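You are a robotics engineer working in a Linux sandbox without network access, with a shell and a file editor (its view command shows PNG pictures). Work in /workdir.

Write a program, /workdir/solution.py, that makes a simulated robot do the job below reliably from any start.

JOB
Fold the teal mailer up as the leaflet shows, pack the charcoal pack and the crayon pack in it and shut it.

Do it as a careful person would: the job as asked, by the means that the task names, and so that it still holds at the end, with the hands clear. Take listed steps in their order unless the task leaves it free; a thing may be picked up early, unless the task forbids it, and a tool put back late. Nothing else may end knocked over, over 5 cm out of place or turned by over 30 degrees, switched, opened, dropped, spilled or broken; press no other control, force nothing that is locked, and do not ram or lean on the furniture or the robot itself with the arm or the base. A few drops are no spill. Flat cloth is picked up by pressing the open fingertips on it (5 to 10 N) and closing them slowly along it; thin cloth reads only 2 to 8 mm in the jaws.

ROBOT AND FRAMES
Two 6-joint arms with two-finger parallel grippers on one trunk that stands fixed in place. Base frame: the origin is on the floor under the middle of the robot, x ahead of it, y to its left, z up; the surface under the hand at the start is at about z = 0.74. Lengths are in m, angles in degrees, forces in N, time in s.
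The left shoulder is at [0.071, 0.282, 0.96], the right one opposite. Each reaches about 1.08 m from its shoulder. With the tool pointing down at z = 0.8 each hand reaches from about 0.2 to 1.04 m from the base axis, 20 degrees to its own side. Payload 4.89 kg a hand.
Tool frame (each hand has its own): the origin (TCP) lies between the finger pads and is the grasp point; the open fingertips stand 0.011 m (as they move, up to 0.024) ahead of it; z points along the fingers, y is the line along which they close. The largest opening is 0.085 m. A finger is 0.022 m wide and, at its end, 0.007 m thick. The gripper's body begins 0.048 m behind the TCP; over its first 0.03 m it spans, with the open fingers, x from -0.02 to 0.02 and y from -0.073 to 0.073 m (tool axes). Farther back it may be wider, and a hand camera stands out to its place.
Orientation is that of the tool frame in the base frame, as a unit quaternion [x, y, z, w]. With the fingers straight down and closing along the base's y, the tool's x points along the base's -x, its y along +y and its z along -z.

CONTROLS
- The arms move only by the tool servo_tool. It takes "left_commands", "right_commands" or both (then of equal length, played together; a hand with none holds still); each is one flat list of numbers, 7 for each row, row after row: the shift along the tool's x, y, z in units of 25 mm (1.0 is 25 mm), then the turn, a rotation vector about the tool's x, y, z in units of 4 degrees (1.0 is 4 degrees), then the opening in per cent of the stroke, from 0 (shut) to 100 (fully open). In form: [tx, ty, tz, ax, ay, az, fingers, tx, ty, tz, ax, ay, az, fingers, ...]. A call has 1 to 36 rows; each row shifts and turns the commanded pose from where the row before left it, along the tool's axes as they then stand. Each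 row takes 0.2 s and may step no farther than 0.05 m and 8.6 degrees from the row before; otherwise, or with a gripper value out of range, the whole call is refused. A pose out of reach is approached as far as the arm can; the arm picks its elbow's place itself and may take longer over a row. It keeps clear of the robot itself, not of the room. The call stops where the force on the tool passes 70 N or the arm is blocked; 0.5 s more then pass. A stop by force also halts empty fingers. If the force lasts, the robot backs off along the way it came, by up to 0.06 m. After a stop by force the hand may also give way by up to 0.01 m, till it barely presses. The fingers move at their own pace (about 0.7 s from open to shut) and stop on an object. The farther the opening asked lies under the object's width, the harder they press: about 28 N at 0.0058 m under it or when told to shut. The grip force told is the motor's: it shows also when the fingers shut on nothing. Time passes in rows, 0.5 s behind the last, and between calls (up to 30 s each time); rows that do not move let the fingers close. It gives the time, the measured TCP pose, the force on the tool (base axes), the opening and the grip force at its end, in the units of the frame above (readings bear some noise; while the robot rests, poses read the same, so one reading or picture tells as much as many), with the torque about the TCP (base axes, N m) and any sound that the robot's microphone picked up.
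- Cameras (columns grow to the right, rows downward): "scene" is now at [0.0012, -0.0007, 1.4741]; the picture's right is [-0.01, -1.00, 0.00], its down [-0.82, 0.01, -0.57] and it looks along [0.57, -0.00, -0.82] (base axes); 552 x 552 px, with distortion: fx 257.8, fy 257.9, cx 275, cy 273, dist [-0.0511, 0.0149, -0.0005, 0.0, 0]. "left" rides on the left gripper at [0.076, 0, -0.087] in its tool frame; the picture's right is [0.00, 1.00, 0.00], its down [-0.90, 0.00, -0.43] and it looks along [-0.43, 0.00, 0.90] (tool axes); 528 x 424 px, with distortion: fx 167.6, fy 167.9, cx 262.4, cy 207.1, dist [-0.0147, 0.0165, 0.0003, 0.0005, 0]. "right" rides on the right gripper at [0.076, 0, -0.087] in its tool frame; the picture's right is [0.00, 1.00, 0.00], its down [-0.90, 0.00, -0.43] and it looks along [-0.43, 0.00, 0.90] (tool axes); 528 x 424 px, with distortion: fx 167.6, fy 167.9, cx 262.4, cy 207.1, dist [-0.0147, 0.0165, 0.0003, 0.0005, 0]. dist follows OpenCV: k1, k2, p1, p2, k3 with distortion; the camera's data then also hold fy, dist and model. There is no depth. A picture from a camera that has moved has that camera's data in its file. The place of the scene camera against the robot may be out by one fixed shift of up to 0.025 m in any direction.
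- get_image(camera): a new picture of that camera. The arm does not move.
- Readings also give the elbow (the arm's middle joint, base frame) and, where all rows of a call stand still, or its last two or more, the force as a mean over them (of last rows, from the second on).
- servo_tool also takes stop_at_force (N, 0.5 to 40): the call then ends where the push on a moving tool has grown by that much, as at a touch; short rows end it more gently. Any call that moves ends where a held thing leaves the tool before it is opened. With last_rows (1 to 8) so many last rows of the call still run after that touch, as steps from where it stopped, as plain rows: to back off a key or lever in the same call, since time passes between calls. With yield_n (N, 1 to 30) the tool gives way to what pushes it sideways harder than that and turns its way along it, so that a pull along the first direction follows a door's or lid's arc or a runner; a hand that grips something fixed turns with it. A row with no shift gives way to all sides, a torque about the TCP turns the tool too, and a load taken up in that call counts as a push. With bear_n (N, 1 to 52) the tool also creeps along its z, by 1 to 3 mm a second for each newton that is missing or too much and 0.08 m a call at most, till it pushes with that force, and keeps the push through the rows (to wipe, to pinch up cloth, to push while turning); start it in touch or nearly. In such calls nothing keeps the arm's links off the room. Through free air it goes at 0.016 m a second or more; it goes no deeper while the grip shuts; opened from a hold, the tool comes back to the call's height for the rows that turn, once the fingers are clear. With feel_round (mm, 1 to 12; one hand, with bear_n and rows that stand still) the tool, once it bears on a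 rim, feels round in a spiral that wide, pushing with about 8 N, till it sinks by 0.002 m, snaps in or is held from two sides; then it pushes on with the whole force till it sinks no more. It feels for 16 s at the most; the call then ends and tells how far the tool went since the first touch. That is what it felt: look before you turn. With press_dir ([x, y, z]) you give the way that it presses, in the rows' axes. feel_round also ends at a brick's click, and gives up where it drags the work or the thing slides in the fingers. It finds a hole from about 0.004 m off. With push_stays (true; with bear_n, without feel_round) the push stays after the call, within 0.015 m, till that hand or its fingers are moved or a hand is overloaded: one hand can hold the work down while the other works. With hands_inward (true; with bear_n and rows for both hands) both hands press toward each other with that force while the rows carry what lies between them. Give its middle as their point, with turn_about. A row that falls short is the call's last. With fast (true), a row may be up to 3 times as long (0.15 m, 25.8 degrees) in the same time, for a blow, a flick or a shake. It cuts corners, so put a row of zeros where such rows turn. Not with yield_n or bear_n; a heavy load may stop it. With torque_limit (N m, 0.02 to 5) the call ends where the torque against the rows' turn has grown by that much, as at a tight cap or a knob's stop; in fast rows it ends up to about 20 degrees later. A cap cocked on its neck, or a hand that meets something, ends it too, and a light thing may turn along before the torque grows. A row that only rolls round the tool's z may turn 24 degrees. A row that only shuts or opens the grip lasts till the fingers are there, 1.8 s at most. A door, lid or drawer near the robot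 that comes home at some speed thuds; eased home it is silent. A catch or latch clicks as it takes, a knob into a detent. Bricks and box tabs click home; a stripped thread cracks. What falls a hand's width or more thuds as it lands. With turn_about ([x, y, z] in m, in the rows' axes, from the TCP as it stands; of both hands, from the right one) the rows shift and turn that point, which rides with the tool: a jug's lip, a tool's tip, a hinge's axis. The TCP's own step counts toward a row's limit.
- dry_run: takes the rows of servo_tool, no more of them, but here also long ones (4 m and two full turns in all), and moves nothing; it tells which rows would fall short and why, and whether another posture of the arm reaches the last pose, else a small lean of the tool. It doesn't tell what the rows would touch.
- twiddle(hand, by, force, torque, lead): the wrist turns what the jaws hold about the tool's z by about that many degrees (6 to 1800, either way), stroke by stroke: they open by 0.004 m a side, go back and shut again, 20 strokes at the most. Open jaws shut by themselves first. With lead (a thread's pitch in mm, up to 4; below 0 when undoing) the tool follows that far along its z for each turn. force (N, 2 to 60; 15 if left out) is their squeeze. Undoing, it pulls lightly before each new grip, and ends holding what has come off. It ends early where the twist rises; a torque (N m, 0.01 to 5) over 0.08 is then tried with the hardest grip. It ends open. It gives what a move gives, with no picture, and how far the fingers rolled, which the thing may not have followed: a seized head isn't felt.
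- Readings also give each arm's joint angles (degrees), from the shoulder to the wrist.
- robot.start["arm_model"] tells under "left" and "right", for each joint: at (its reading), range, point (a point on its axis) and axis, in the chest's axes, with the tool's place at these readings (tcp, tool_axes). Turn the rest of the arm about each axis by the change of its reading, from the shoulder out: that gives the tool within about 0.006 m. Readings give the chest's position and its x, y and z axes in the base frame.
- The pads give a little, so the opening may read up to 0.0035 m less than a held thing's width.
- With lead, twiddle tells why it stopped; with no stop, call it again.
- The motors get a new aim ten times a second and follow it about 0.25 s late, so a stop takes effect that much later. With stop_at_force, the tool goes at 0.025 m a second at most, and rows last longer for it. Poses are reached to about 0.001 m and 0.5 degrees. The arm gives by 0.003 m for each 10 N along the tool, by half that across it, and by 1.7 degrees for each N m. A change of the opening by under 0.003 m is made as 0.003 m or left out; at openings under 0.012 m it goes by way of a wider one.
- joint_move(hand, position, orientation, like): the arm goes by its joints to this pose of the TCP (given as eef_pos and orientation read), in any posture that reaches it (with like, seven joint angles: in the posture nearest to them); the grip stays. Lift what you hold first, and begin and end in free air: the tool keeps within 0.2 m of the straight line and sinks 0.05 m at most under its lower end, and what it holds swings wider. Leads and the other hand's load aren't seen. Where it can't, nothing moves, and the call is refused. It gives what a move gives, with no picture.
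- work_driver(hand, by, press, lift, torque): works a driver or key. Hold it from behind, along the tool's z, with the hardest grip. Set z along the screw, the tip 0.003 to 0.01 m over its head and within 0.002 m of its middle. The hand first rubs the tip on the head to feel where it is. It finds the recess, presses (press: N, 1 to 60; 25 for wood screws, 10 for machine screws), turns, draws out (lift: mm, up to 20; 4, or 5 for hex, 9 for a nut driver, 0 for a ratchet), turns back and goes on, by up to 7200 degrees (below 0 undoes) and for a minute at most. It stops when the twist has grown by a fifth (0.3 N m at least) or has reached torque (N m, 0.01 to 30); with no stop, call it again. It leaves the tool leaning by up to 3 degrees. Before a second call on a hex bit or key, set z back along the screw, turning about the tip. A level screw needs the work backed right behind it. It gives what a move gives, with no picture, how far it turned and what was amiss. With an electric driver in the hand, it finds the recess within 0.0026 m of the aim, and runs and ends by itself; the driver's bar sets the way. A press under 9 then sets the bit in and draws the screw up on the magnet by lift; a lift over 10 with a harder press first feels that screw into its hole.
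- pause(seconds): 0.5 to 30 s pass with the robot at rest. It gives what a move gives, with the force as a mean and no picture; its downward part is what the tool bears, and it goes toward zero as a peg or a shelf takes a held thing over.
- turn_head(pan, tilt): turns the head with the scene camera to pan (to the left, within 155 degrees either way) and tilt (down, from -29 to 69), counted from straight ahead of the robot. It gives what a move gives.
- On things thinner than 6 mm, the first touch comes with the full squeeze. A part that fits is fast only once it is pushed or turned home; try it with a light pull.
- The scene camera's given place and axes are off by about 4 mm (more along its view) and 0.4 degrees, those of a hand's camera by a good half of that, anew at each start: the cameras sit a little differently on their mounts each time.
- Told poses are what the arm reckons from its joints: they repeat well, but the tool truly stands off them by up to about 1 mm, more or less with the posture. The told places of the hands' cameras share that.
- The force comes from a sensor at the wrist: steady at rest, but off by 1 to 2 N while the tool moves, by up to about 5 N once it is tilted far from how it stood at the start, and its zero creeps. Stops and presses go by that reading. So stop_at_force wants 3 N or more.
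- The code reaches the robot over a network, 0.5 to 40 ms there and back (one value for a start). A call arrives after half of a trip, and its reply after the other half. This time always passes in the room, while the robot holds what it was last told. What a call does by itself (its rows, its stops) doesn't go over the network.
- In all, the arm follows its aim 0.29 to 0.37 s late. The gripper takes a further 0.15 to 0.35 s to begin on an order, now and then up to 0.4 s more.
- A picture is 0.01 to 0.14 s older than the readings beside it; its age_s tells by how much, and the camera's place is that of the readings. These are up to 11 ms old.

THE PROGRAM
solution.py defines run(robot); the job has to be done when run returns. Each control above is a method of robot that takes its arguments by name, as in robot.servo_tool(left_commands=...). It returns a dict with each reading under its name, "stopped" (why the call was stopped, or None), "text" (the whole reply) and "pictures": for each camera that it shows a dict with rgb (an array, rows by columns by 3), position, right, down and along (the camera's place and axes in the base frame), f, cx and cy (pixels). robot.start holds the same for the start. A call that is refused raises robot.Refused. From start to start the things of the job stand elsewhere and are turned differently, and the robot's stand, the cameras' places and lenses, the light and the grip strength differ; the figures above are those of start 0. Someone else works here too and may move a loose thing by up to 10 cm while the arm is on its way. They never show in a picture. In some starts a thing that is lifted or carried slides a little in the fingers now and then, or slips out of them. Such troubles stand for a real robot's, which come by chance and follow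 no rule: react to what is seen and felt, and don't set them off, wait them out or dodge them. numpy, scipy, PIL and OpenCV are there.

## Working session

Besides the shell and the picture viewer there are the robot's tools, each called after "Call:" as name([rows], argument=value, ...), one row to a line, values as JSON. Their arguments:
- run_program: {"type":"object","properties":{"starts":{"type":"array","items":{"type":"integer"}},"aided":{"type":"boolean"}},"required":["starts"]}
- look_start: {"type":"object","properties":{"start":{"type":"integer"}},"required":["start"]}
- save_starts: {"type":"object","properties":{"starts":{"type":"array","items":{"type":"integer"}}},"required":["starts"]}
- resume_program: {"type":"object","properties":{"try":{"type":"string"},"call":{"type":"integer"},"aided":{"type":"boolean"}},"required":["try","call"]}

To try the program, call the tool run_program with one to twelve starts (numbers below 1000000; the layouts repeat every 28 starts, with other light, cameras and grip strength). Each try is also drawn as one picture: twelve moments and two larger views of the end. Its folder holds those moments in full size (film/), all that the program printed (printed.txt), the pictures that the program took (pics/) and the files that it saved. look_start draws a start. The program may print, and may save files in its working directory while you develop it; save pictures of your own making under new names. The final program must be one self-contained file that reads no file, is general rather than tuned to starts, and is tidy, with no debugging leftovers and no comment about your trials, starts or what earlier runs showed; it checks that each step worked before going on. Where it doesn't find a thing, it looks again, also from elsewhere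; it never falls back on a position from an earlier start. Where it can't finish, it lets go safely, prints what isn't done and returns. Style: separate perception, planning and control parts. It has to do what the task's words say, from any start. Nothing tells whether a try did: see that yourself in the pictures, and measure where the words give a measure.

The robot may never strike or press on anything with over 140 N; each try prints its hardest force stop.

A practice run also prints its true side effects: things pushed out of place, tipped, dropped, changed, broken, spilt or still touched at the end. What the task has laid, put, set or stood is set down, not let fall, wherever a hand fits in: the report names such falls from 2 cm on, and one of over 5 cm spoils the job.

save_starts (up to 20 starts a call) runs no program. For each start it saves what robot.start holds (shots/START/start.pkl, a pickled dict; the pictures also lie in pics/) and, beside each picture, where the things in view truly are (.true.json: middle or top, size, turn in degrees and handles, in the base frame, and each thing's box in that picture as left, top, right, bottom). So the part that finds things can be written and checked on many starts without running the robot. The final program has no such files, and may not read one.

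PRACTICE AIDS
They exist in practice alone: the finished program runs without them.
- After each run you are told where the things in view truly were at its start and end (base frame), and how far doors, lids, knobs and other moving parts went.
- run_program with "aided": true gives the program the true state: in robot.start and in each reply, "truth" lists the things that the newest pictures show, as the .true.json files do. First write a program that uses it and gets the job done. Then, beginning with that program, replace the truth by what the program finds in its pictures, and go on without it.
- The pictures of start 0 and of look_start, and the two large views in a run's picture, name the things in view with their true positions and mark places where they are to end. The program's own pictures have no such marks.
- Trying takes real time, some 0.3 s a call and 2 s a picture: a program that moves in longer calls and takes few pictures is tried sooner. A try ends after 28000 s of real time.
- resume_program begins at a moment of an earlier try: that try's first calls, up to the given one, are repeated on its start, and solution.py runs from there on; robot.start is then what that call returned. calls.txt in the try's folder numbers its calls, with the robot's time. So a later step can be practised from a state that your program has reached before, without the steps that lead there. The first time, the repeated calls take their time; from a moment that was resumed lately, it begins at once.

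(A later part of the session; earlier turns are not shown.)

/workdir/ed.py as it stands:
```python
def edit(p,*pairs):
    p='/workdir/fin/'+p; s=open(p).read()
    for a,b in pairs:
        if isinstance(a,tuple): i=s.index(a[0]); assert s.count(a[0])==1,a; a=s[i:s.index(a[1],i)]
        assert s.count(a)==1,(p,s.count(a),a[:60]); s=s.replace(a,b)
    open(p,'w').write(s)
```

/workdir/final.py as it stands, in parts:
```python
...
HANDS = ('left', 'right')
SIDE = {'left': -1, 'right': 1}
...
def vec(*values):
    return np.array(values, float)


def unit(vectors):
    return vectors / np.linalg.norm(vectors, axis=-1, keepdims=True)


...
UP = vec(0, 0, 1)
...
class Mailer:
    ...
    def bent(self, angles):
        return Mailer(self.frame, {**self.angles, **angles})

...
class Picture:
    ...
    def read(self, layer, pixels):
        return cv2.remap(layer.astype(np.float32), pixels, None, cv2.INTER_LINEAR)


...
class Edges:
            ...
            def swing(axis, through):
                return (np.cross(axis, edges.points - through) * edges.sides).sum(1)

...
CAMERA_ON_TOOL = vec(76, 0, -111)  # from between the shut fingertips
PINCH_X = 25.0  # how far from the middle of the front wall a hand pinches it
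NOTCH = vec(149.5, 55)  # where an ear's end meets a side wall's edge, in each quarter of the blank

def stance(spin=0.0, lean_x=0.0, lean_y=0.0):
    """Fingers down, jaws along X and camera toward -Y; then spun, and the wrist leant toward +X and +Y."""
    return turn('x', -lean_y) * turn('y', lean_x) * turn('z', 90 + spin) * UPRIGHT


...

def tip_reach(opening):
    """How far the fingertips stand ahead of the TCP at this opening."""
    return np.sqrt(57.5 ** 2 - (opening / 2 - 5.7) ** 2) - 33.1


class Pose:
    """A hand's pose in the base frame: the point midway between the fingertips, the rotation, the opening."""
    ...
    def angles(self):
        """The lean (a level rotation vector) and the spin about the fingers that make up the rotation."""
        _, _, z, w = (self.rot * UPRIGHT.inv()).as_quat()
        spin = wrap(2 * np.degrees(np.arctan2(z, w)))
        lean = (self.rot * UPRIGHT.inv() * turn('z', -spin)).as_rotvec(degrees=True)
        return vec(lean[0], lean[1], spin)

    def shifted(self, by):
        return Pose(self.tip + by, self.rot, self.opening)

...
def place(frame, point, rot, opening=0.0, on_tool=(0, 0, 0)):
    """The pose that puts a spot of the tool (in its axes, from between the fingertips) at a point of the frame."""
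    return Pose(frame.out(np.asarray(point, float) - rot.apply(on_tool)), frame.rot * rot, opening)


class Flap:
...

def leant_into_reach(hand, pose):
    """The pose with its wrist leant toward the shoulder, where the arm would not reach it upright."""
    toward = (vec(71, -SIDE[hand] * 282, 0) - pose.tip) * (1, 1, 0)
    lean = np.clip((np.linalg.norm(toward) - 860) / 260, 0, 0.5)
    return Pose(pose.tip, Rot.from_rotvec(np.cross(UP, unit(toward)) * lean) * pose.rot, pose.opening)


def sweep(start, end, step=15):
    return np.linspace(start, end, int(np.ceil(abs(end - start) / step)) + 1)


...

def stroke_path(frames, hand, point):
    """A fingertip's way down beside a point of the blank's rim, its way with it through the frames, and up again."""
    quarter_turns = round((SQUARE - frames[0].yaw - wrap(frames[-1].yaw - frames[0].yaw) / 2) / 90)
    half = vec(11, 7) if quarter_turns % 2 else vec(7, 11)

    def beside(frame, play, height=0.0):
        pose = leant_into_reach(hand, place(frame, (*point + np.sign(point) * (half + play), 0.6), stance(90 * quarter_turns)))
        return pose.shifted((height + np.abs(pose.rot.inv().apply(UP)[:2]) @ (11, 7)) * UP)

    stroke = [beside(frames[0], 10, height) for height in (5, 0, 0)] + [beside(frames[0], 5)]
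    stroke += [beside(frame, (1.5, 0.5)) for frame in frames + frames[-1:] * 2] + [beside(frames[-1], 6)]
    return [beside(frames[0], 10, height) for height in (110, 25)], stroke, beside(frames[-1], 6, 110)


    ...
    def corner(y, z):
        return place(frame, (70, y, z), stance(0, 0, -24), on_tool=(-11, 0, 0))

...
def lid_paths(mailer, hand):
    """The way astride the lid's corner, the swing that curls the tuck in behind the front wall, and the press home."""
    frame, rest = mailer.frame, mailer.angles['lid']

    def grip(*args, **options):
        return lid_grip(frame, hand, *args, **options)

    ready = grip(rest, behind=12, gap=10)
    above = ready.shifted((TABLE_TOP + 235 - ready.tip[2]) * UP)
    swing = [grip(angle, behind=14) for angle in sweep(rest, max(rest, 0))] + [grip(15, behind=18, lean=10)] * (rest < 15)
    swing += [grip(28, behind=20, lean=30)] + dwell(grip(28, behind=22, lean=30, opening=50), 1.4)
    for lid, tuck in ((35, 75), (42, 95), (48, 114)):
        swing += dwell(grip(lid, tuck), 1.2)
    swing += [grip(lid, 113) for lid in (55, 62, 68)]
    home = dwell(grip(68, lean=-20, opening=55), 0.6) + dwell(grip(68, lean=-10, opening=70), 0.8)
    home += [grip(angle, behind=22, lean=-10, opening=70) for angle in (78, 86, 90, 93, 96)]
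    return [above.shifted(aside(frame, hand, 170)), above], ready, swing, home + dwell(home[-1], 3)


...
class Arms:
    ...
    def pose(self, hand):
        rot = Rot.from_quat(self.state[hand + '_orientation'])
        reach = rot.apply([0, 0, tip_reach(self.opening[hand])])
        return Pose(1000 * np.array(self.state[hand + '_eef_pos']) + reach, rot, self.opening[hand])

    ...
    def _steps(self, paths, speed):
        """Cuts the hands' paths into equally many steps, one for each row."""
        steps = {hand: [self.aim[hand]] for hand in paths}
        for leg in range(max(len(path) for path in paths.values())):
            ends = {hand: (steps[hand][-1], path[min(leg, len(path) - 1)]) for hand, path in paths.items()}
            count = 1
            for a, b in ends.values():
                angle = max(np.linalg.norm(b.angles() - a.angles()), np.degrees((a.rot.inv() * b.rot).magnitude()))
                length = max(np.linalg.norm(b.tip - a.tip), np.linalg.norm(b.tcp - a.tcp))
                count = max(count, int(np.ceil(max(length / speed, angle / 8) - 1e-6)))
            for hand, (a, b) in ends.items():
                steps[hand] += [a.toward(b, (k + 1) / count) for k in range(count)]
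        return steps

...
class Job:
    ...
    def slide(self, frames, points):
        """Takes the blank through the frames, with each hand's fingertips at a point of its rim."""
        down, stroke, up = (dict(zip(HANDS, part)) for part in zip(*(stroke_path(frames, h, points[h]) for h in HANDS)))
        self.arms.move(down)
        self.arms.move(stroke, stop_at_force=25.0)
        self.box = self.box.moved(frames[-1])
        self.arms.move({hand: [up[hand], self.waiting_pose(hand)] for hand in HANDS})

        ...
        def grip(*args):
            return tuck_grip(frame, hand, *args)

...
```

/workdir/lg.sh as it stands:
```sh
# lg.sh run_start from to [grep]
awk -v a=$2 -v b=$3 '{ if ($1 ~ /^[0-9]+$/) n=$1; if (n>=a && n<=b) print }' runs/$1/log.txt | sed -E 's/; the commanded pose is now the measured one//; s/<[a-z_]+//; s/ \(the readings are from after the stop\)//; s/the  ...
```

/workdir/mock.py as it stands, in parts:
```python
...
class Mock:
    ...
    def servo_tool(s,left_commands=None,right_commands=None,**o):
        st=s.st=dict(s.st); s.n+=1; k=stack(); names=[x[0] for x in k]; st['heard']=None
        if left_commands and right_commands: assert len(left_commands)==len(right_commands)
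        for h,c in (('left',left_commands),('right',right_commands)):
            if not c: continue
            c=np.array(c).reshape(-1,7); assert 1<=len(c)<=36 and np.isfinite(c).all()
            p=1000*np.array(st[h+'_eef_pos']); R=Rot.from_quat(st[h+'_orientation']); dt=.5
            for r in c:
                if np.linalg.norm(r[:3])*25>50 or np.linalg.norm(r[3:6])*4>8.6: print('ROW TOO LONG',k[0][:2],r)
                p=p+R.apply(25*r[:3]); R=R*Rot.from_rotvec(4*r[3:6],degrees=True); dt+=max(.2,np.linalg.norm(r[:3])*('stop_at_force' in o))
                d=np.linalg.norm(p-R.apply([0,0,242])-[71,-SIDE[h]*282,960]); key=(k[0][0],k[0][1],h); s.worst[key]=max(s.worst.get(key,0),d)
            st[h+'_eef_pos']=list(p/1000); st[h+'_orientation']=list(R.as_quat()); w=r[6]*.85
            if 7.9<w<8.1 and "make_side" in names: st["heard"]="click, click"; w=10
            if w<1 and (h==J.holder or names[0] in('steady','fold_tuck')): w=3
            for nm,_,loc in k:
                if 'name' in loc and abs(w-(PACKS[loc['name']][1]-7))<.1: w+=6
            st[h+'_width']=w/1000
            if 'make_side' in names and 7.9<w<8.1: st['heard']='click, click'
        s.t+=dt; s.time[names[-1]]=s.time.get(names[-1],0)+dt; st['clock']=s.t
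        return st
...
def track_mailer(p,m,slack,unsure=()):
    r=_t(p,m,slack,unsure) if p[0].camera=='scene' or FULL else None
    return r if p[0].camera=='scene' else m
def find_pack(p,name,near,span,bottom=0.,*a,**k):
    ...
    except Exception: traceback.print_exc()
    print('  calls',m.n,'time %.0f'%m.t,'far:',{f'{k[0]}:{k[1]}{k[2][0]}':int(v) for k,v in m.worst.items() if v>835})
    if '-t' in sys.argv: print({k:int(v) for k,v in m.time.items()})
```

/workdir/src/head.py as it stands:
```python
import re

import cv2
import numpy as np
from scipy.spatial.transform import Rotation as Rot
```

```bash
cd /workdir && sed -n '/def bring_to_edge/,/def tip_lid_onto_fingers/p' fin/6_job.py; cat kin.py; nproc
```

```text
    def bring_to_edge(self, within):
        """Slides the blank till its front wall juts out over the table's edge."""
        for _ in range(TRIES):
            picture = self.look('right')
            self.edge = find_edge(picture, Chart(self.edge.origin, (90, 360), 2.0)) or self.edge
            depth, skew = off_the_edge(self.box.frame, self.edge)
            if self.flat and (skew > 50 or abs(self.box.frame.origin[1]) > 60):
                self.slide(*next_stroke(self.box.frame, self.spot, self.edge.yaw))
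            elif max(abs(depth), skew) > within:
                self.slide(*edge_stroke(self.box.frame, self.edge))
            else:
                return
        raise Unfinished('the blank does not come to the edge')

    # ---- the front and back walls

    def raise_back_wall(self, _, crease):
        arms = self.arms
        if self.box.angles[crease] < 15:
            self.bring_to_edge(4)
            self.work_on(crease)
            self.tip_lid_onto_fingers()
        else:
            self.work_on(crease)
            arms.go('right', beside_lid(self.box.frame, self.box.angles[crease] - 12))
        frame = self.box.frame
        self.flat = False
        arms.hold_down('left', place(frame, (-30, 15, 5.5), stance(0, -15, -15)), 40)
        start = max(10, self.box.angles[crease] - 12)
        arms.go('right', [lid_prop(frame, angle) for angle in (*sweep(start, 100, 10), *sweep(90, 45))], 25.0)
        self.box = self.box.bent({crease: 50})
        arms.lift('left', 20)
        arms.hold_down('left', place(frame, (-157, 0, 7), stance(0, -35)), 40)
        arms.go('right', [lid_prop(frame, angle) for angle in sweep(50, 130, 10)] + [lid_prop(frame, *at) for at in
                          ((132, 150, 60), (132, 100, 35), (132, 56, 5), (136, 54, 5))], 25.0)
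        arms.press('right', 28, 6.6)
        arms.lift('right', 7)
        away = [lid_prop(frame, *at) for at in ((128, 56, 5), (128, 100, 35), (125,), (110,), (95,), (80,), (72,))]
        arms.go('right', away + [away[-1].shifted(aside(frame, 'right', 130, 30))], 30.0)
        self.box = self.box.bent({crease: 85, 'left back ear': -15, 'right back ear': -15})
        self.slack.update({'left back ear': 6, 'right back ear': 6})
        arms.lift('left', 57)
        arms.move({'left': [gate(frame, 'left'), station(frame, 'left')],
                   'right': [place(frame, (230, 20, 240), slant('right', 0, 25, 50)), station(frame, 'right')]})

    def tip_lid_onto_fingers(self):
import pickle
exec(open('/workdir/src/head.py').read()+open('/workdir/src/ctl.py').read())
from scipy.optimize import least_squares
S=pickle.load(open('/workdir/shots/0/start.pkl','rb')); np.set_printoptions(precision=0,suppress=True,linewidth=200)
IDX=[0,1,3,4,5,6]
def fk(hand,q):
    m=S['arm_model'][hand]; R=Rot.identity(); t=np.zeros(3); pts=[]
    for i,x in zip(IDX,q):
        p=R.apply(1000*np.array(m['point'][i]))+t; ax=R.apply(m['axis'][i]); Q=Rot.from_rotvec(ax/np.linalg.norm(ax)*(x-m['at'][i]),degrees=True)
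        R=Q*R; t=Q.apply(t-p)+p; pts.append(p+[0,0,960])
    return R.apply(1000*np.array(m['tcp']))+t+[0,0,960], R*Rot.from_matrix(np.array(m['tool_axes']).T), pts
def ik(hand,pose,q0=None):
    if q0 is None: q0=[S['arm_model'][hand]['at'][i] for i in IDX]
    def r(q):
        p,R,_=fk(hand,q); return np.r_[p-pose.tcp,200*(R.inv()*pose.rot).as_rotvec()]
    s=least_squares(r,q0); return s.x,np.abs(s.fun).max()
def follow(hand,poses,q=None,n=4):
    if q is None: q,_=ik(hand,poses[0])
    for a,b in zip(poses,poses[1:]):
        for k in range(n): q,e=ik(hand,a.toward(b,(k+1)/n),q)
    return q,e
def show(hand,poses,tag=''):
    q,e=follow(hand,[poses[0]]+poses); p,R,pts=fk(hand,q); wc=p-R.apply([0,0,242])
    print(tag,'q',q,'err %.1f'%e,'elbow',pts[2],'w1',pts[3],'w2',pts[4],'centre',wc)
2
```

```bash
cd /workdir && python3 -c "
import pickle,numpy as np
np.set_printoptions(precision=3,suppress=True,linewidth=200)
for n in (0,21):
    S=pickle.load(open(f'shots/{n}/start.pkl','rb'))
    print(n,S['chest position'] if 'chest position' in S else [k for k in S])
    for h in ('left','right'):
        m=S['arm_model'][h]
        if n==0:
            for k in m: print(h,k,np.array(m[k]).tolist())
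"
grep -h "out of reach" runs/054_start2[13]/log.txt | cut -c1-330
```

```text
0 [0.0, -0.0001, 0.96]
left at [-4.52, 23.46, 0.0, 82.33, 105.82, 89.98, -4.53]
left range [[-170.0, 170.0], [-95.0, 112.0], [0.0, 0.0], [2.0, 164.0], [-66.0, 273.0], [-170.0, 170.0], [-175.0, 175.0]]
left point [[0.06, 0.42, 0.0], [0.0709, 0.2824, 0.0], [0.0709, 0.2824, 0.0], [0.2292, 0.4264, 0.3899], [0.6053, 0.4561, 0.2832], [0.6153, 0.3295, 0.2832], [0.715, 0.3373, 0.1833]]
left axis [[0.0, 0.0, -1.0], [-0.0788, 0.9969, 0.0], [0.0, 0.0, 0.0], [-0.0788, 0.9969, 0.0], [0.0788, -0.9969, 0.0], [0.9969, 0.0788, 0.0005], [-0.0005, 0.0003, 1.0]]
left slides [False, False, False, False, False, False, False]
left tcp [0.7151, 0.3373, 0.0412]
left tool_axes [[-1.0, 0.0002, -0.0005], [0.0002, 1.0, -0.0003], [0.0005, -0.0003, -1.0]]
right at [2.01, 1.17, 0.0, 104.36, 105.55, 89.97, 2.1]
right range [[-170.0, 170.0], [-95.0, 112.0], [0.0, 0.0], [2.0, 164.0], [-66.0, 273.0], [-170.0, 170.0], [-175.0, 175.0]]
right point [[0.06, -0.42, 0.0], [0.0552, -0.2821, 0.0], [0.0552, -0.2821, 0.0], [0.0684, -0.4127, 0.4249], [0.4459, -0.3994, 0.32], [0.4414, -0.2725, 0.32], [0.5414, -0.2689, 0.22]]
right axis [[0.0, 0.0, 1.0], [-0.0351, 0.9994, 0.0], [0.0, 0.0, 0.0], [-0.0351, 0.9994, 0.0], [0.0351, -0.9994, 0.0], [-0.9994, -0.0351, -0.0003], [0.0003, 0.0005, -1.0]]
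right slides [False, False, False, False, False, False, False]
right tcp [0.5414, -0.2689, 0.078]
right tool_axes [[-1.0, 0.0015, -0.0003], [0.0015, 1.0, 0.0005], [0.0003, 0.0005, -1.0]]
21 [-0.0002, -0.0, 0.96]
32 66s slide:6<square_up L[167 -67 75]F1w0 R[-165 68 62]F1w0 |[-0.8 -0.4 0.2]   right hand out of reach, approached as far as the arm can: row 2 (row 2: joint 3 at its end (1 is at the shoulder); short by 0.013 m and 0.0
35 72s back_off:7 R[-162 69 96]F1w0 |[-0.8 -0.4 0.2]   right hand out of reach, approached as far as the arm can: row 8 (row 8: joint 3 at its end (1 is at the shoulder); short by 0.012 m and 0.0
76 157s tip_lid_onto_fingers:2<raise_back_wall L[ -45 -104 30]F1w0 R[117 261 58]F3w0 |[-2.4 -0.7 -0.3]   right hand out of reach, approached as far as the arm can: row 14 (row 14: joint 3 at its end (1 is at the shoulder); short by 0.01 m and 5.
79 164s back_off:7 R[126 262 65]F3w0 |[-2.5 -0.8 -0.5]   right hand out of reach, approached as far as the arm can: row 6 (row 6: joint 3 at its end (1 is at the shoulder); short by 0.012 m and 0.0
80 166s back_off:7<leave R[134 264 71]F3w0 |[-2.5 -0.8 -0.5]   right hand out of reach, approached as far as the arm can: row 6 (row 6: joint 3 at its end (1 is at the shoulder); short by 0.012 m and 0.0
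54 113s tip_lid_onto_fingers:2<raise_back_wall L[ -46 -105 30]F1w0 R[118 265 56]F3w0 |[ 0.5 -0.2 -0.1]   right hand out of reach, approached as far as the arm can: row 14 (row 14: joint 3 at its end (1 is at the shoulder); short by 0.006 m and 3
57 119s back_off:7 R[127 266 62]F2w0 |[0.5 0. 0.2]   right hand out of reach, approached as far as the arm can: row 6 (row 6: joint 3 at its end (1 is at the shoulder); short by 0.012 m and 0.0
58 121s back_off:7<leave R[135 269 67]F2w0 |[0.5 0. 0.2]   right hand out of reach, approached as far as the arm can: row 6 (row 6: joint 3 at its end (1 is at the shoulder); short by 0.012 m and 0.0
```

```bash
cd /workdir && cat > /tmp/e.py <<'EOF'
exec(open('ed.py').read())
edit('4_planning.py',
(('def leant_into_reach','def sweep'),'''def stretch(hand, pose):
    """How far the upper arm and the forearm have to span for this pose."""
    along = pose.rot.apply(UP)
    x, y, z = pose.tcp - 242 * along - shoulder(hand)
    radial = np.sqrt(max(x * x + y * y - 134 ** 2, 1))
    heading = np.arctan2(y, x) - SIDE[hand] * np.arctan2(134, radial)
    link = unit(vec(-along[2], along[0] * np.cos(heading) + along[1] * np.sin(heading)))
    return np.linalg.norm(vec(radial, z) - 100 * link)


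def within_reach(hand, pose):
    """The pose with its wrist leant toward the shoulder as far as the arm needs, and the fingertips no lower."""
    axis = unit(np.cross(-pose.rot.apply(UP), (shoulder(hand) - pose.tip) * (1, 1, 0)))
    for lean in np.arange(0, 40, 0.5):
        leant = Pose(pose.tip, Rot.from_rotvec(axis * lean, degrees=True) * pose.rot, pose.opening)
        if stretch(hand, leant) < LONGEST_STRETCH:
            break
    return leant.shifted((pose.lowest() - leant.lowest()) * UP)


'''),
('''    def shifted(self, by):
        return Pose(''','''    def lowest(self):
        """The height of the fingertips' lowest corner."""
        return self.tip[2] - np.abs(self.rot.inv().apply(UP)[:2]) @ (11, self.opening / 2 + 7)

    def shifted(self, by):
        return Pose('''),
('''def stance(spin''','''def shoulder(hand):
    return vec(60, -SIDE[hand] * 420, 960)


def stance(spin'''),
("PINCH_X = 25.0","LONGEST_STRETCH = 795.0  # a little short of a straight arm\nPINCH_X = 25.0"),
('''        pose = leant_into_reach(hand, place(frame, (*point + np.sign(point) * (half + play), 0.6), stance(90 * quarter_turns)))
        return pose.shifted((height + np.abs(pose.rot.inv().apply(UP)[:2]) @ (11, 7)) * UP)
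''','''        return place(frame, (*point + np.sign(point) * (half + play), 0.6 + height), stance(90 * quarter_turns))
'''),
('def stroke_path(frames, hand, point):','def stroke_path(frames, point):'),
('''    swing = [grip(angle, behind=14) for angle in sweep(rest, max(rest, 0))] + [grip(15, behind=18, lean=10)] * (rest < 15)
''','''    swing = [grip(angle, behind=14) for angle in sweep(rest, max(rest, 0))]
    if rest < 15:
        swing.append(grip(15, behind=18, lean=10))
'''),
('opening)\n\n\n\ndef carry_path','opening)\n\n\ndef carry_path'),
)
edit('6_job.py',('stroke_path(frames, h, points[h])','stroke_path(frames, points[h])'))
edit('5_control.py',
('''            ends = {hand: (steps[hand][-1], path[min(leg, len(path) - 1)]) for hand, path in paths.items()}
''','''            ends = {h: (steps[h][-1], within_reach(h, path[min(leg, len(path) - 1)])) for h, path in paths.items()}
'''))
s=open('mock.py').read()
s=s.replace("d=np.linalg.norm(p-R.apply([0,0,242])-[71,-SIDE[h]*282,960])","d=stretch(h,Pose(p+R.apply([0,0,tip_reach(0)]),R,0))").replace("if v>835","if v>797")
s=s.replace("return r if p[0].camera=='scene' else m","return r if p[0].camera=='scene' else m.bent({k:np.float64(v) for k,v in m.angles.items()})")
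open('mock.py','w').write(s)
EOF
python3 /tmp/e.py && bash mk.sh && cat > /tmp/k.py <<'EOF'
import pickle
exec(open('/workdir/final.py').read())
S=pickle.load(open('/workdir/shots/0/start.pkl','rb')); IDX=[0,1,3,4,5,6]
def fk(hand,q):
    m=S['arm_model'][hand]; R=Rot.identity(); t=np.zeros(3); pts=[]
    for i,x in zip(IDX,q):
        p=R.apply(1000*np.array(m['point'][i]))+t; ax=R.apply(m['axis'][i]); Q=Rot.from_rotvec(ax/np.linalg.norm(ax)*(x-m['at'][i]),degrees=True)
        R=Q*R; t=Q.apply(t-p)+p; pts.append(p+[0,0,960])
    return R.apply(1000*np.array(m['tcp']))+t+[0,0,960], R*Rot.from_matrix(np.array(m['tool_axes']).T), pts
rng=np.random.default_rng(0)
for h in HANDS:
    for k in range(4):
        q=np.array([S['arm_model'][h]['at'][i] for i in IDX])+rng.uniform(-40,40,6); q[2]=2; q[1]=70; q[3]=70+rng.uniform(-30,30)
        p,R,_=fk(h,q); print(h,round(stretch(h,Pose(p+R.apply([0,0,tip_reach(0)]),R,0)),1))
EOF
python3 /tmp/k.py; (python3 mock.py 21 23 9 > /tmp/m1 2>&1 &  python3 mock.py 0 15 24 > /tmp/m2 2>&1; wait); sleep 5; cat /tmp/m1 /tmp/m2
```

```text
left 816.9
left 816.9
left 816.9
left 816.9
right 816.9
right 816.9
right 816.9
right 816.9
start 21 The mailer is folded, packed and shut.
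  calls 274 time 552 far: {}
start 23 The mailer is folded, packed and shut.
  calls 257 time 515 far: {}
start 9 The mailer is folded, packed and shut.
  calls 252 time 520 far: {}
start 0 The mailer is folded, packed and shut.
  calls 252 time 502 far: {}
start 15 The mailer is folded, packed and shut.
  calls 263 time 542 far: {}
start 24 The mailer is folded, packed and shut.
  calls 257 time 516 far: {}
```

Call:
run_program(starts=[9,21,23,24], aided=true)

```text
start 9: the program ran to its end; ended at 664 s after 290 calls; force stops 0; side effects: none; picture: runs/055_start9/film.png
truly, at the start (base frame, m): teal mailer middle [0.818, 0.061, 0.741], turned 111.0 degrees; charcoal pack middle [0.746, 0.39, 0.748], turned 9.0 degrees; teal mailer inside top [0.814, 0.06, 0.743], turned 111.0 degrees; crayon pack middle [0.913, -0.257, 0.748], turned 63.0 degrees; teal mailer right lid wing middle [0.618, 0.109, 0.741], turned to 0.0 degrees (shut 90.0, open 0.0); teal mailer right inner wall middle [0.746, 0.252, 0.741], turned to 0.0 degrees (shut 90.0, open 0.0); teal mailer right back ear middle [0.695, 0.147, 0.741], turned to 0.0 degrees (shut 90.0, open 0.0); teal mailer right wall top middle [0.758, 0.22, 0.741], turned to 0.0 degrees (shut 90.0, open 0.0); teal mailer right outer wall middle [0.77, 0.187, 0.741], turned to -0.0 degrees (shut 90.0, open 0.0)
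truly, at the end (base frame, m): teal mailer middle [0.666, -0.005, 0.741], turned -91.0 degrees; charcoal pack middle [0.667, -0.006, 0.751], turned -91.0 degrees; teal mailer inside top [0.67, -0.005, 0.743], turned -91.0 degrees; crayon pack middle [0.665, -0.006, 0.768], turned 89.0 degrees; teal mailer left wall top middle [0.668, 0.095, 0.804], turned to 94.1 degrees (shut 90.0, open 0.0); teal mailer right wall top middle [0.665, -0.105, 0.804], turned to 92.9 degrees (shut 90.0, open 0.0); teal mailer left outer wall middle [0.668, 0.098, 0.773], turned to 89.6 degrees (shut 90.0, open 0.0); teal mailer right back ear middle [0.695, -0.106, 0.771], turned to 89.5 degrees (shut 90.0, open 0.0); teal mailer right outer wall middle [0.665, -0.109, 0.773], turned to 89.6 degrees (shut 90.0, open 0.0); teal mailer left lid wing middle [0.669, 0.085, 0.779], turned to 94.1 degrees (shut 90.0, open 0.0); teal mailer left inner wall middle [0.668, 0.091, 0.773], turned to 85.3 degrees (shut 90.0, open 0.0); teal mailer right lid wing middle [0.666, -0.095, 0.779], turned to 95.2 degrees (shut 90.0, open 0.0); teal mailer right inner wall middle [0.665, -0.102, 0.773], turned to 86.4 degrees (shut 90.0, open 0.0); teal mailer right front ear middle [0.635, -0.105, 0.772], turned to 89.5 degrees (shut 90.0, open 0.0); teal mailer lid middle [0.667, -0.005, 0.802], turned to 91.3 degrees (shut 90.0, open 0.0); teal mailer back wall middle [0.72, -0.006, 0.773], turned to 91.2 degrees (shut 90.0, open 0.0)
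truly, parts that move: teal mailer right lid wing turns from 90 (shut) to 0 (open) degrees: 0 at the start, 0 to 163.1 on the way, 95.2 at the end; teal mailer right inner wall turns from 90 (shut) to 0 (open) degrees: 0 at the start, 0 to 104.4 on the way, 86.4 at the end; teal mailer right back ear turns from 90 (shut) to 0 (open) degrees: 0 at the start, -38.1 to 148.7 on the way, 89.5 at the end; teal mailer right wall top turns from 90 (shut) to 0 (open) degrees: 0 at the start, 0 to 94.7 on the way, 92.9 at the end; teal mailer right outer wall turns from 90 (shut) to 0 (open) degrees: -0 at the start, -0 to 89.7 on the way, 89.6 at the end; teal mailer right front ear turns from 90 (shut) to 0 (open) degrees: -0 at the start, -5.1 to 149.8 on the way, 89.5 at the end; teal mailer front wall turns from 90 (shut) to 0 (open) degrees: 0 at the start, -3.1 to 137.4 on the way, 89.2 at the end; teal mailer back wall turns from 90 (shut) to 0 (open) degrees: -0 at the start, -0.4 to 151.4 on the way, 91.2 at the end
the crayon pack is not out of the way yet (stopped in row 5 (right hand): the force on the tool changed by as much as was asked; the commanded pose now lies on the row's line, as far along as the tool got); backing off
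The mailer is folded, packed and shut.

start 21: the program ran to its end; ended at 718 s after 323 calls; force stops 0; side effects: none; picture: runs/055_start21/film.png
truly, at the start (base frame, m): teal mailer middle [0.687, 0.109, 0.741], turned 124.0 degrees; charcoal pack middle [0.918, 0.248, 0.748], turned 116.0 degrees; teal mailer inside top [0.684, 0.106, 0.743], turned 124.0 degrees; crayon pack middle [0.734, -0.278, 0.748], turned 100.0 degrees; teal mailer right inner wall middle [0.574, 0.279, 0.741], turned to 0.0 degrees (shut 90.0, open 0.0); teal mailer right wall top middle [0.593, 0.25, 0.741], turned to 0.0 degrees (shut 90.0, open 0.0); teal mailer right outer wall middle [0.613, 0.221, 0.741], turned to -0.0 degrees (shut 90.0, open 0.0); teal mailer right back ear middle [0.549, 0.165, 0.741], turned to 0.0 degrees (shut 90.0, open 0.0); teal mailer right front ear middle [0.689, 0.258, 0.741], turned to -0.0 degrees (shut 90.0, open 0.0); teal mailer right lid wing middle [0.482, 0.111, 0.741], turned to -0.0 degrees (shut 90.0, open 0.0); teal mailer left lid wing middle [0.609, -0.081, 0.741], turned to 0.0 degrees (shut 90.0, open 0.0); teal mailer tuck flap middle [0.479, -0.029, 0.741], turned to -0.0 degrees (shut 90.0, open 0.0); teal mailer back wall middle [0.616, 0.061, 0.741], turned to -0.0 degrees (shut 90.0, open 0.0); teal mailer left back ear middle [0.685, -0.041, 0.741], turned to 0.0 degrees (shut 90.0, open 0.0); teal mailer front wall middle [0.758, 0.156, 0.741], turned to 0.0 degrees (shut 90.0, open 0.0); teal mailer lid middle [0.546, 0.015, 0.741], turned to -0.0 degrees (shut 90.0, open 0.0)
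truly, at the end (base frame, m): teal mailer middle [0.668, 0.008, 0.741], turned -86.0 degrees; charcoal pack middle [0.672, 0.005, 0.751], turned 94.0 degrees; teal mailer inside top [0.672, 0.008, 0.743], turned -86.0 degrees; crayon pack middle [0.668, 0.006, 0.768], turned -86.0 degrees; teal mailer right wall top middle [0.674, -0.092, 0.805], turned to 89.4 degrees (shut 90.0, open 0.0); teal mailer left wall top middle [0.662, 0.108, 0.804], turned to 92.4 degrees (shut 90.0, open 0.0); teal mailer right outer wall middle [0.675, -0.095, 0.773], turned to 89.6 degrees (shut 90.0, open 0.0); teal mailer right back ear middle [0.704, -0.09, 0.771], turned to 89.5 degrees (shut 90.0, open 0.0); teal mailer left outer wall middle [0.662, 0.111, 0.773], turned to 89.6 degrees (shut 90.0, open 0.0); teal mailer right lid wing middle [0.675, -0.082, 0.779], turned to 94.3 degrees (shut 90.0, open 0.0); teal mailer right inner wall middle [0.674, -0.088, 0.774], turned to 90.0 degrees (shut 90.0, open 0.0); teal mailer left lid wing middle [0.664, 0.098, 0.779], turned to 95.2 degrees (shut 90.0, open 0.0); teal mailer left inner wall middle [0.662, 0.104, 0.773], turned to 87.0 degrees (shut 90.0, open 0.0); teal mailer right front ear middle [0.644, -0.094, 0.772], turned to 89.5 degrees (shut 90.0, open 0.0); teal mailer lid middle [0.668, 0.008, 0.802], turned to 91.3 degrees (shut 90.0, open 0.0); teal mailer back wall middle [0.721, 0.011, 0.773], turned to 91.2 degrees (shut 90.0, open 0.0)
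truly, parts that move: teal mailer right inner wall turns from 90 (shut) to 0 (open) degrees: 0 at the start, 0 to 103.5 on the way, 90 at the end; teal mailer right wall top turns from 90 (shut) to 0 (open) degrees: 0 at the start, 0 to 90.3 on the way, 89.4 at the end; teal mailer right outer wall turns from 90 (shut) to 0 (open) degrees: -0 at the start, -0.1 to 89.7 on the way, 89.6 at the end; teal mailer right back ear turns from 90 (shut) to 0 (open) degrees: 0 at the start, -33.2 to 147.6 on the way, 89.5 at the end; teal mailer right front ear turns from 90 (shut) to 0 (open) degrees: -0 at the start, -6.8 to 150.5 on the way, 89.5 at the end; teal mailer right lid wing turns from 90 (shut) to 0 (open) degrees: -0 at the start, -0 to 162.2 on the way, 94.3 at the end; teal mailer left lid wing turns from 90 (shut) to 0 (open) degrees: 0 at the start, 0 to 166.1 on the way, 95.2 at the end; teal mailer tuck flap turns from 90 (shut) to 0 (open) degrees: -0 at the start, -0 to 131.1 on the way, 88.3 at the end
the charcoal pack is not out of the way yet (it is not between the jaws); backing off
the charcoal pack is not out of the way yet (it is not between the jaws); backing off
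the charcoal pack is not in the mailer yet (it is not between the jaws); backing off
the charcoal pack is not in the mailer yet (it is not between the jaws); backing off
The mailer is folded, packed and shut.

start 23: the program ran to its end; ended at 680 s after 300 calls; force stops 0; side effects: none; picture: runs/055_start23/film.png
truly, at the start (base frame, m): teal mailer middle [0.767, 0.049, 0.741], turned -143.0 degrees; charcoal pack middle [0.653, 0.44, 0.748], turned 120.0 degrees; teal mailer inside top [0.769, 0.046, 0.743], turned -143.0 degrees; crayon pack middle [0.657, -0.245, 0.748], turned 90.0 degrees; teal mailer right inner wall middle [0.604, -0.074, 0.741], turned to 0.0 degrees (shut 90.0, open 0.0); teal mailer right wall top middle [0.631, -0.054, 0.741], turned to 0.0 degrees (shut 90.0, open 0.0); teal mailer right back ear middle [0.719, -0.093, 0.741], turned to 0.0 degrees (shut 90.0, open 0.0); teal mailer right outer wall middle [0.659, -0.032, 0.741], turned to -0.0 degrees (shut 90.0, open 0.0); teal mailer right lid wing middle [0.778, -0.156, 0.741], turned to 0.0 degrees (shut 90.0, open 0.0); teal mailer right front ear middle [0.617, 0.041, 0.741], turned to -0.0 degrees (shut 90.0, open 0.0); teal mailer front wall middle [0.715, 0.117, 0.741], turned to 0.0 degrees (shut 90.0, open 0.0); teal mailer back wall middle [0.818, -0.019, 0.741], turned to -0.0 degrees (shut 90.0, open 0.0); teal mailer left front ear middle [0.814, 0.191, 0.741], turned to -0.0 degrees (shut 90.0, open 0.0); teal mailer lid middle [0.869, -0.086, 0.741], turned to -0.0 degrees (shut 90.0, open 0.0)
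truly, at the end (base frame, m): teal mailer middle [0.665, -0.001, 0.741], turned -91.0 degrees; charcoal pack middle [0.664, -0.004, 0.751], turned 88.0 degrees; teal mailer inside top [0.669, -0.001, 0.743], turned -91.0 degrees; teal mailer right wall top middle [0.664, -0.102, 0.804], turned to 92.7 degrees (shut 90.0, open 0.0); teal mailer left wall top middle [0.666, 0.099, 0.804], turned to 93.2 degrees (shut 90.0, open 0.0); teal mailer right back ear middle [0.693, -0.102, 0.771], turned to 89.5 degrees (shut 90.0, open 0.0); teal mailer left outer wall middle [0.666, 0.102, 0.773], turned to 89.6 degrees (shut 90.0, open 0.0); teal mailer right outer wall middle [0.663, -0.105, 0.773], turned to 89.6 degrees (shut 90.0, open 0.0); teal mailer right lid wing middle [0.664, -0.092, 0.78], turned to 93.7 degrees (shut 90.0, open 0.0); teal mailer left lid wing middle [0.667, 0.089, 0.78], turned to 94.2 degrees (shut 90.0, open 0.0); teal mailer right inner wall middle [0.664, -0.098, 0.773], turned to 86.6 degrees (shut 90.0, open 0.0); teal mailer left inner wall middle [0.666, 0.095, 0.773], turned to 86.1 degrees (shut 90.0, open 0.0); teal mailer right front ear middle [0.633, -0.101, 0.772], turned to 89.5 degrees (shut 90.0, open 0.0); teal mailer lid middle [0.665, -0.001, 0.803], turned to 90.6 degrees (shut 90.0, open 0.0); teal mailer back wall middle [0.718, -0.002, 0.773], turned to 91.1 degrees (shut 90.0, open 0.0); teal mailer tuck flap middle [0.613, -0.001, 0.773], turned to 89.0 degrees (shut 90.0, open 0.0)
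truly, parts that move: teal mailer right inner wall turns from 90 (shut) to 0 (open) degrees: 0 at the start, 0 to 109.3 on the way, 86.6 at the end; teal mailer right wall top turns from 90 (shut) to 0 (open) degrees: 0 at the start, 0 to 94.6 on the way, 92.7 at the end; teal mailer right back ear turns from 90 (shut) to 0 (open) degrees: 0 at the start, -33.6 to 150.5 on the way, 89.5 at the end; teal mailer right outer wall turns from 90 (shut) to 0 (open) degrees: -0 at the start, -0 to 89.9 on the way, 89.6 at the end; teal mailer right lid wing turns from 90 (shut) to 0 (open) degrees: 0 at the start, 0 to 162.1 on the way, 93.7 at the end; teal mailer right front ear turns from 90 (shut) to 0 (open) degrees: -0 at the start, -4.3 to 149 on the way, 89.5 at the end; teal mailer front wall turns from 90 (shut) to 0 (open) degrees: 0 at the start, -3.1 to 136.9 on the way, 89.2 at the end; teal mailer back wall turns from 90 (shut) to 0 (open) degrees: -0 at the start, -0.4 to 150.3 on the way, 91.1 at the end
The mailer is folded, packed and shut.

start 24: the program ran to its end; ended at 602 s after 281 calls; force stops 0; side effects: none; picture: runs/055_start24/film.png
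truly, at the start (base frame, m): teal mailer middle [0.686, 0.015, 0.741], turned -86.0 degrees; charcoal pack middle [0.746, 0.404, 0.748], turned 44.0 degrees; teal mailer inside top [0.69, 0.015, 0.743], turned -86.0 degrees; crayon pack middle [0.819, -0.168, 0.748], turned 76.0 degrees; teal mailer right inner wall middle [0.699, -0.189, 0.741], turned to 0.0 degrees (shut 90.0, open 0.0); teal mailer right wall top middle [0.697, -0.155, 0.741], turned to 0.0 degrees (shut 90.0, open 0.0); teal mailer right outer wall middle [0.695, -0.12, 0.741], turned to -0.0 degrees (shut 90.0, open 0.0); teal mailer right front ear middle [0.61, -0.114, 0.741], turned to -0.0 degrees (shut 90.0, open 0.0); teal mailer right back ear middle [0.778, -0.103, 0.741], turned to 0.0 degrees (shut 90.0, open 0.0); teal mailer front wall middle [0.601, 0.009, 0.741], turned to 0.0 degrees (shut 90.0, open 0.0); teal mailer right lid wing middle [0.863, -0.089, 0.741], turned to 0.0 degrees (shut 90.0, open 0.0); teal mailer back wall middle [0.771, 0.021, 0.741], turned to -0.0 degrees (shut 90.0, open 0.0); teal mailer left inner wall middle [0.672, 0.219, 0.741], turned to 0.0 degrees (shut 90.0, open 0.0); teal mailer left front ear middle [0.593, 0.133, 0.741], turned to -0.0 degrees (shut 90.0, open 0.0); teal mailer left wall top middle [0.674, 0.184, 0.741], turned to 0.0 degrees (shut 90.0, open 0.0); teal mailer lid middle [0.855, 0.026, 0.741], turned to -0.0 degrees (shut 90.0, open 0.0)
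truly, at the end (base frame, m): teal mailer middle [0.664, 0.0, 0.741], turned -92.0 degrees; charcoal pack middle [0.664, 0.001, 0.751], turned -91.0 degrees; teal mailer inside top [0.668, 0.0, 0.743], turned -92.0 degrees; crayon pack middle [0.662, -0.001, 0.768], turned 88.0 degrees; teal mailer left wall top middle [0.667, 0.1, 0.804], turned to 93.3 degrees (shut 90.0, open 0.0); teal mailer right wall top middle [0.661, -0.1, 0.804], turned to 92.6 degrees (shut 90.0, open 0.0); teal mailer left outer wall middle [0.667, 0.103, 0.773], turned to 89.6 degrees (shut 90.0, open 0.0); teal mailer right back ear middle [0.691, -0.101, 0.771], turned to 89.5 degrees (shut 90.0, open 0.0); teal mailer right outer wall middle [0.661, -0.104, 0.773], turned to 89.6 degrees (shut 90.0, open 0.0); teal mailer left lid wing middle [0.668, 0.09, 0.779], turned to 93.5 degrees (shut 90.0, open 0.0); teal mailer right lid wing middle [0.663, -0.091, 0.779], turned to 92.2 degrees (shut 90.0, open 0.0); teal mailer left inner wall middle [0.667, 0.096, 0.773], turned to 86.1 degrees (shut 90.0, open 0.0); teal mailer right inner wall middle [0.661, -0.096, 0.773], turned to 86.8 degrees (shut 90.0, open 0.0); teal mailer right front ear middle [0.631, -0.099, 0.772], turned to 89.5 degrees (shut 90.0, open 0.0); teal mailer lid middle [0.664, 0.0, 0.802], turned to 91.3 degrees (shut 90.0, open 0.0); teal mailer back wall middle [0.718, -0.002, 0.773], turned to 91.2 degrees (shut 90.0, open 0.0)
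truly, parts that move: teal mailer right inner wall turns from 90 (shut) to 0 (open) degrees: 0 at the start, 0 to 105.6 on the way, 86.8 at the end; teal mailer right wall top turns from 90 (shut) to 0 (open) degrees: 0 at the start, 0 to 94.6 on the way, 92.6 at the end; teal mailer right outer wall turns from 90 (shut) to 0 (open) degrees: -0 at the start, -0 to 89.8 on the way, 89.6 at the end; teal mailer right front ear turns from 90 (shut) to 0 (open) degrees: -0 at the start, -4.8 to 149.4 on the way, 89.5 at the end; teal mailer right back ear turns from 90 (shut) to 0 (open) degrees: 0 at the start, -38.3 to 149.3 on the way, 89.5 at the end; teal mailer front wall turns from 90 (shut) to 0 (open) degrees: 0 at the start, -3.1 to 137.2 on the way, 89.2 at the end; teal mailer right lid wing turns from 90 (shut) to 0 (open) degrees: 0 at the start, 0 to 159.6 on the way, 92.2 at the end; teal mailer back wall turns from 90 (shut) to 0 (open) degrees: -0 at the start, -0.3 to 151.5 on the way, 91.2 at the end
the charcoal pack is not in the mailer yet (it is not between the jaws); backing off
The mailer is folded, packed and shut.
```

```bash
cd /workdir && cp final.py backup_055.py; grep -c RESCUED runs/055_*/log.txt; ./lg.sh 055_start21 0 400 'pick_up|set_down|PACK|back_off|pack:' | cut -c1-170
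```

```text
runs/055_start21/log.txt:0
runs/055_start23/log.txt:2
runs/055_start24/log.txt:0
runs/055_start9/log.txt:0
 PACK 2 ch scene [-1.3 -0.5 0.]
 PACK 2 cr scene [0.6 -2.1 0.]
6 pick_up:7 L[-11 -270 110]F1w85 |[1.4 0.1 0.1] 
 PACK 7 ch left [2.7 -3.6 -4.]
8 pick_up:16 L[-7 -274 30]F0w76 |[1.4 0.1 0.1] ch[992. 301. 748.]t0 
9 pick_up:17 L[-7 -274 7]F0w76 |[1.4 0.1 0.1] 
10 pick_up:18 L[-7 -274 7]F1w38 |[1.4 0.1 0.1] 
11 pick_up:19 L[-7 -274 22]F1w38 |[1.4 0.1 0.1] 
12 back_off:7 L[-7 -273 111]F1w50 |[1.4 0.1 0.1] 
16 pick_up:7 L[-5 -273 111]F1w85 |[3.2 1.6 0.3] 
 PACK 17 ch left [0.8 1.8 -1.]
18 pick_up:12 L[-5 -273 223]F1w85 |[3.2 1.6 0.3] 
19 pick_up:7 L[-2 -357 119]F1w85 |[3.2 1.6 0.3] 
 PACK 20 ch left [1.8 -0.8 -1.]
21 pick_up:16 L[-1 -360 37]F2w76 |[3.2 1.6 0.3] 
22 pick_up:17 L[-1 -360 15]F1w76 |[3.2 1.6 0.3] 
23 pick_up:18 L[-2 -360 14]F4w38 |[3.2 1.6 0.3] ch[996. 302. 748.]t0 
24 pick_up:19 L[-2 -360 27]F2w38 |[3.2 1.6 0.3] 
25 back_off:7 L[2 -355 111]F2w50 |[3.2 1.6 0.3] 
29 pick_up:7 R[-346 171 110]F1w85 |[3.3 1.5 0.3] 
 PACK 30 cr right [-2.5 -2.6 0.]
31 pick_up:16 R[-348 173 29]F0w76 |[3.3 1.5 0.3] 
32 pick_up:17 R[-348 172 6]F1w76 |[3.3 1.5 0.3] 
33 pick_up:18 R[-348 173 6]F1w52 |[3.3 1.5 0.3] 
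34 pick_up:19 R[-348 173 21]F2w52 |[3.3 1.5 0.3] cr[736. -277. 765.]t0 
35 set_down:3 R[-408 172 21]F1w52 |[3.3 1.5 0.3] cr[769. -327. 765.]t0 
36 set_down:5 R[-408 172 7]F1w52 |[3.3 1.5 0.3] cr[769. -328. 751.]t0 
37 set_down:6 R[-408 172 109]F1w76 |[3.3 1.4 0.3] cr[769. -328. 748.]t0 
 PACK 38 cr right [-1. 1. 0.]
39 set_down:8 R[-131 92 229]F0w0 |[3.3 1.5 0.3] 
252 pick_up:7 L[-272 342 118]F1w85 |[-1.6 -1.7 -0.1] 
 PACK 253 ch left [1.5 -1.7 -3.]
254 pick_up:16 L[-274 347 36]F1w76 |[-1.6 -1.7 -0.1] 
255 pick_up:17 L[-274 348 13]F1w76 |[-1.6 -1.7 -0.1] 
256 pick_up:18 L[-274 348 14]F6w39 |[-1.6 -1.7 -0.1] ch[1003. 305. 748.]t0 
257 pick_up:19 L[-274 347 25]F1w38 |[-1.6 -1.7 -0.1] 
258 back_off:7 L[-273 341 109]F1w50 |[-1.6 -1.7 -0.1] 
262 pick_up:7 L[-273 352 121]F1w85 |[-1.8 0.5 -0.5] 
 PACK 263 ch left [0.6 -1.3 -1.]
264 pick_up:16 L[-274 357 39]F1w76 |[-1.8 0.5 -0.5] 
265 pick_up:17 L[-274 357 15]F1w76 |[-1.8 0.5 -0.5] 
266 pick_up:18 L[-274 356 13]F3w38 |[-1.8 0.5 -0.5] ch[1007. 306. 748.]t0 
267 pick_up:19 L[-274 357 27]F1w38 |[-1.8 0.5 -0.5] 
268 back_off:7 L[-275 349 110]F2w50 |[-1.8 0.5 -0.5] 
272 pick_up:7 L[-274 356 120]F2w85 |[-1.6 0.6 -0.5] 
 PACK 273 ch left [1.5 -1.6 0.]
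274 pick_up:16 L[-276 361 38]F1w76 |[-1.6 0.6 -0.5] 
275 pick_up:17 L[-276 362 15]F1w76 |[-1.6 0.6 -0.5] 
276 pick_up:18 L[-276 361 11]F1w45 |[-1.6 0.6 -0.5] 
277 pick_up:19 L[-276 361 26]F1w45 |[-1.6 0.6 -0.5] ch[1008. 306. 764.]t0 
280 pack:12 L[-214 -50 96]F0w45 |[-1.5 0.4 -0.4] ch[601. 215. 834.]t12 
281 pack:14 L[0 1 86]F1w45 |[-1.7 0.5 -0.5] ch[668. 5. 824.]t11 
282 pack:18 L[0 1 25]F1w45 |[-1.7 0.4 -0.5] ch[668. 5. 763.]t11 
283 pack:24 L[0 1 20]F0w38 |[-1.6 0.6 -0.7] ch[671. 5. 751.]t0 stopped in row 2 (left hand): the held thing left the tool 
284 pack:24 L[0 0 19]F2w38 |[-1.6 0.6 -0.7] 
285 pack:25 L[0 -0 31]F1w49 |[-1.6 0.8 -0.7] 
286 pack:26 L[0 -50 130]F0w20 |[-1.8 0.8 -0.6] 
 PACK 289 ch left [-1.5 -2. -0.]
290 pick_up:7 R[341 77 110]F1w85 |[-1.4 -1.7 -0.3] 
 PACK 291 cr right [-1. 2. 0.]
292 pick_up:16 R[342 77 30]F1w76 |[-1.4 -1.7 -0.3] 
293 pick_up:17 R[343 77 7]F1w76 |[-1.4 -1.7 -0.3] 
294 pick_up:18 R[343 76 7]F0w52 |[-1.4 -1.7 -0.3] 
295 pick_up:19 R[343 77 22]F1w52 |[-1.4 -1.7 -0.3] cr[769. -329. 765.]t0 
298 pack:12 R[215 -51 97]F1w52 |[-1.6 -1.7 -0.4] cr[634. -212. 840.]t0 
299 pack:14 R[0 -1 86]F1w52 |[-1.8 -1.6 -0.4] cr[669. 6. 829.]t0 
300 pack:18 R[0 -1 35]F0w52 |[-1.8 -1.6 -0.4] cr[669. 6. 778.]t0 
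301 pack:24 R[0 -1 28]F0w52 |[-1.8 -1.6 -0.4] cr[668. 6. 771.]t0 
302 pack:25 R[0 -1 40]F1w56 |[-1.8 -1.6 -0.4] cr[668. 6. 768.]t0 
303 pack:26 R[1 -51 130]F1w20 |[-2. -1.7 -0.3] 
 PACK 306 cr right [0.3 1.1 2.3]
```

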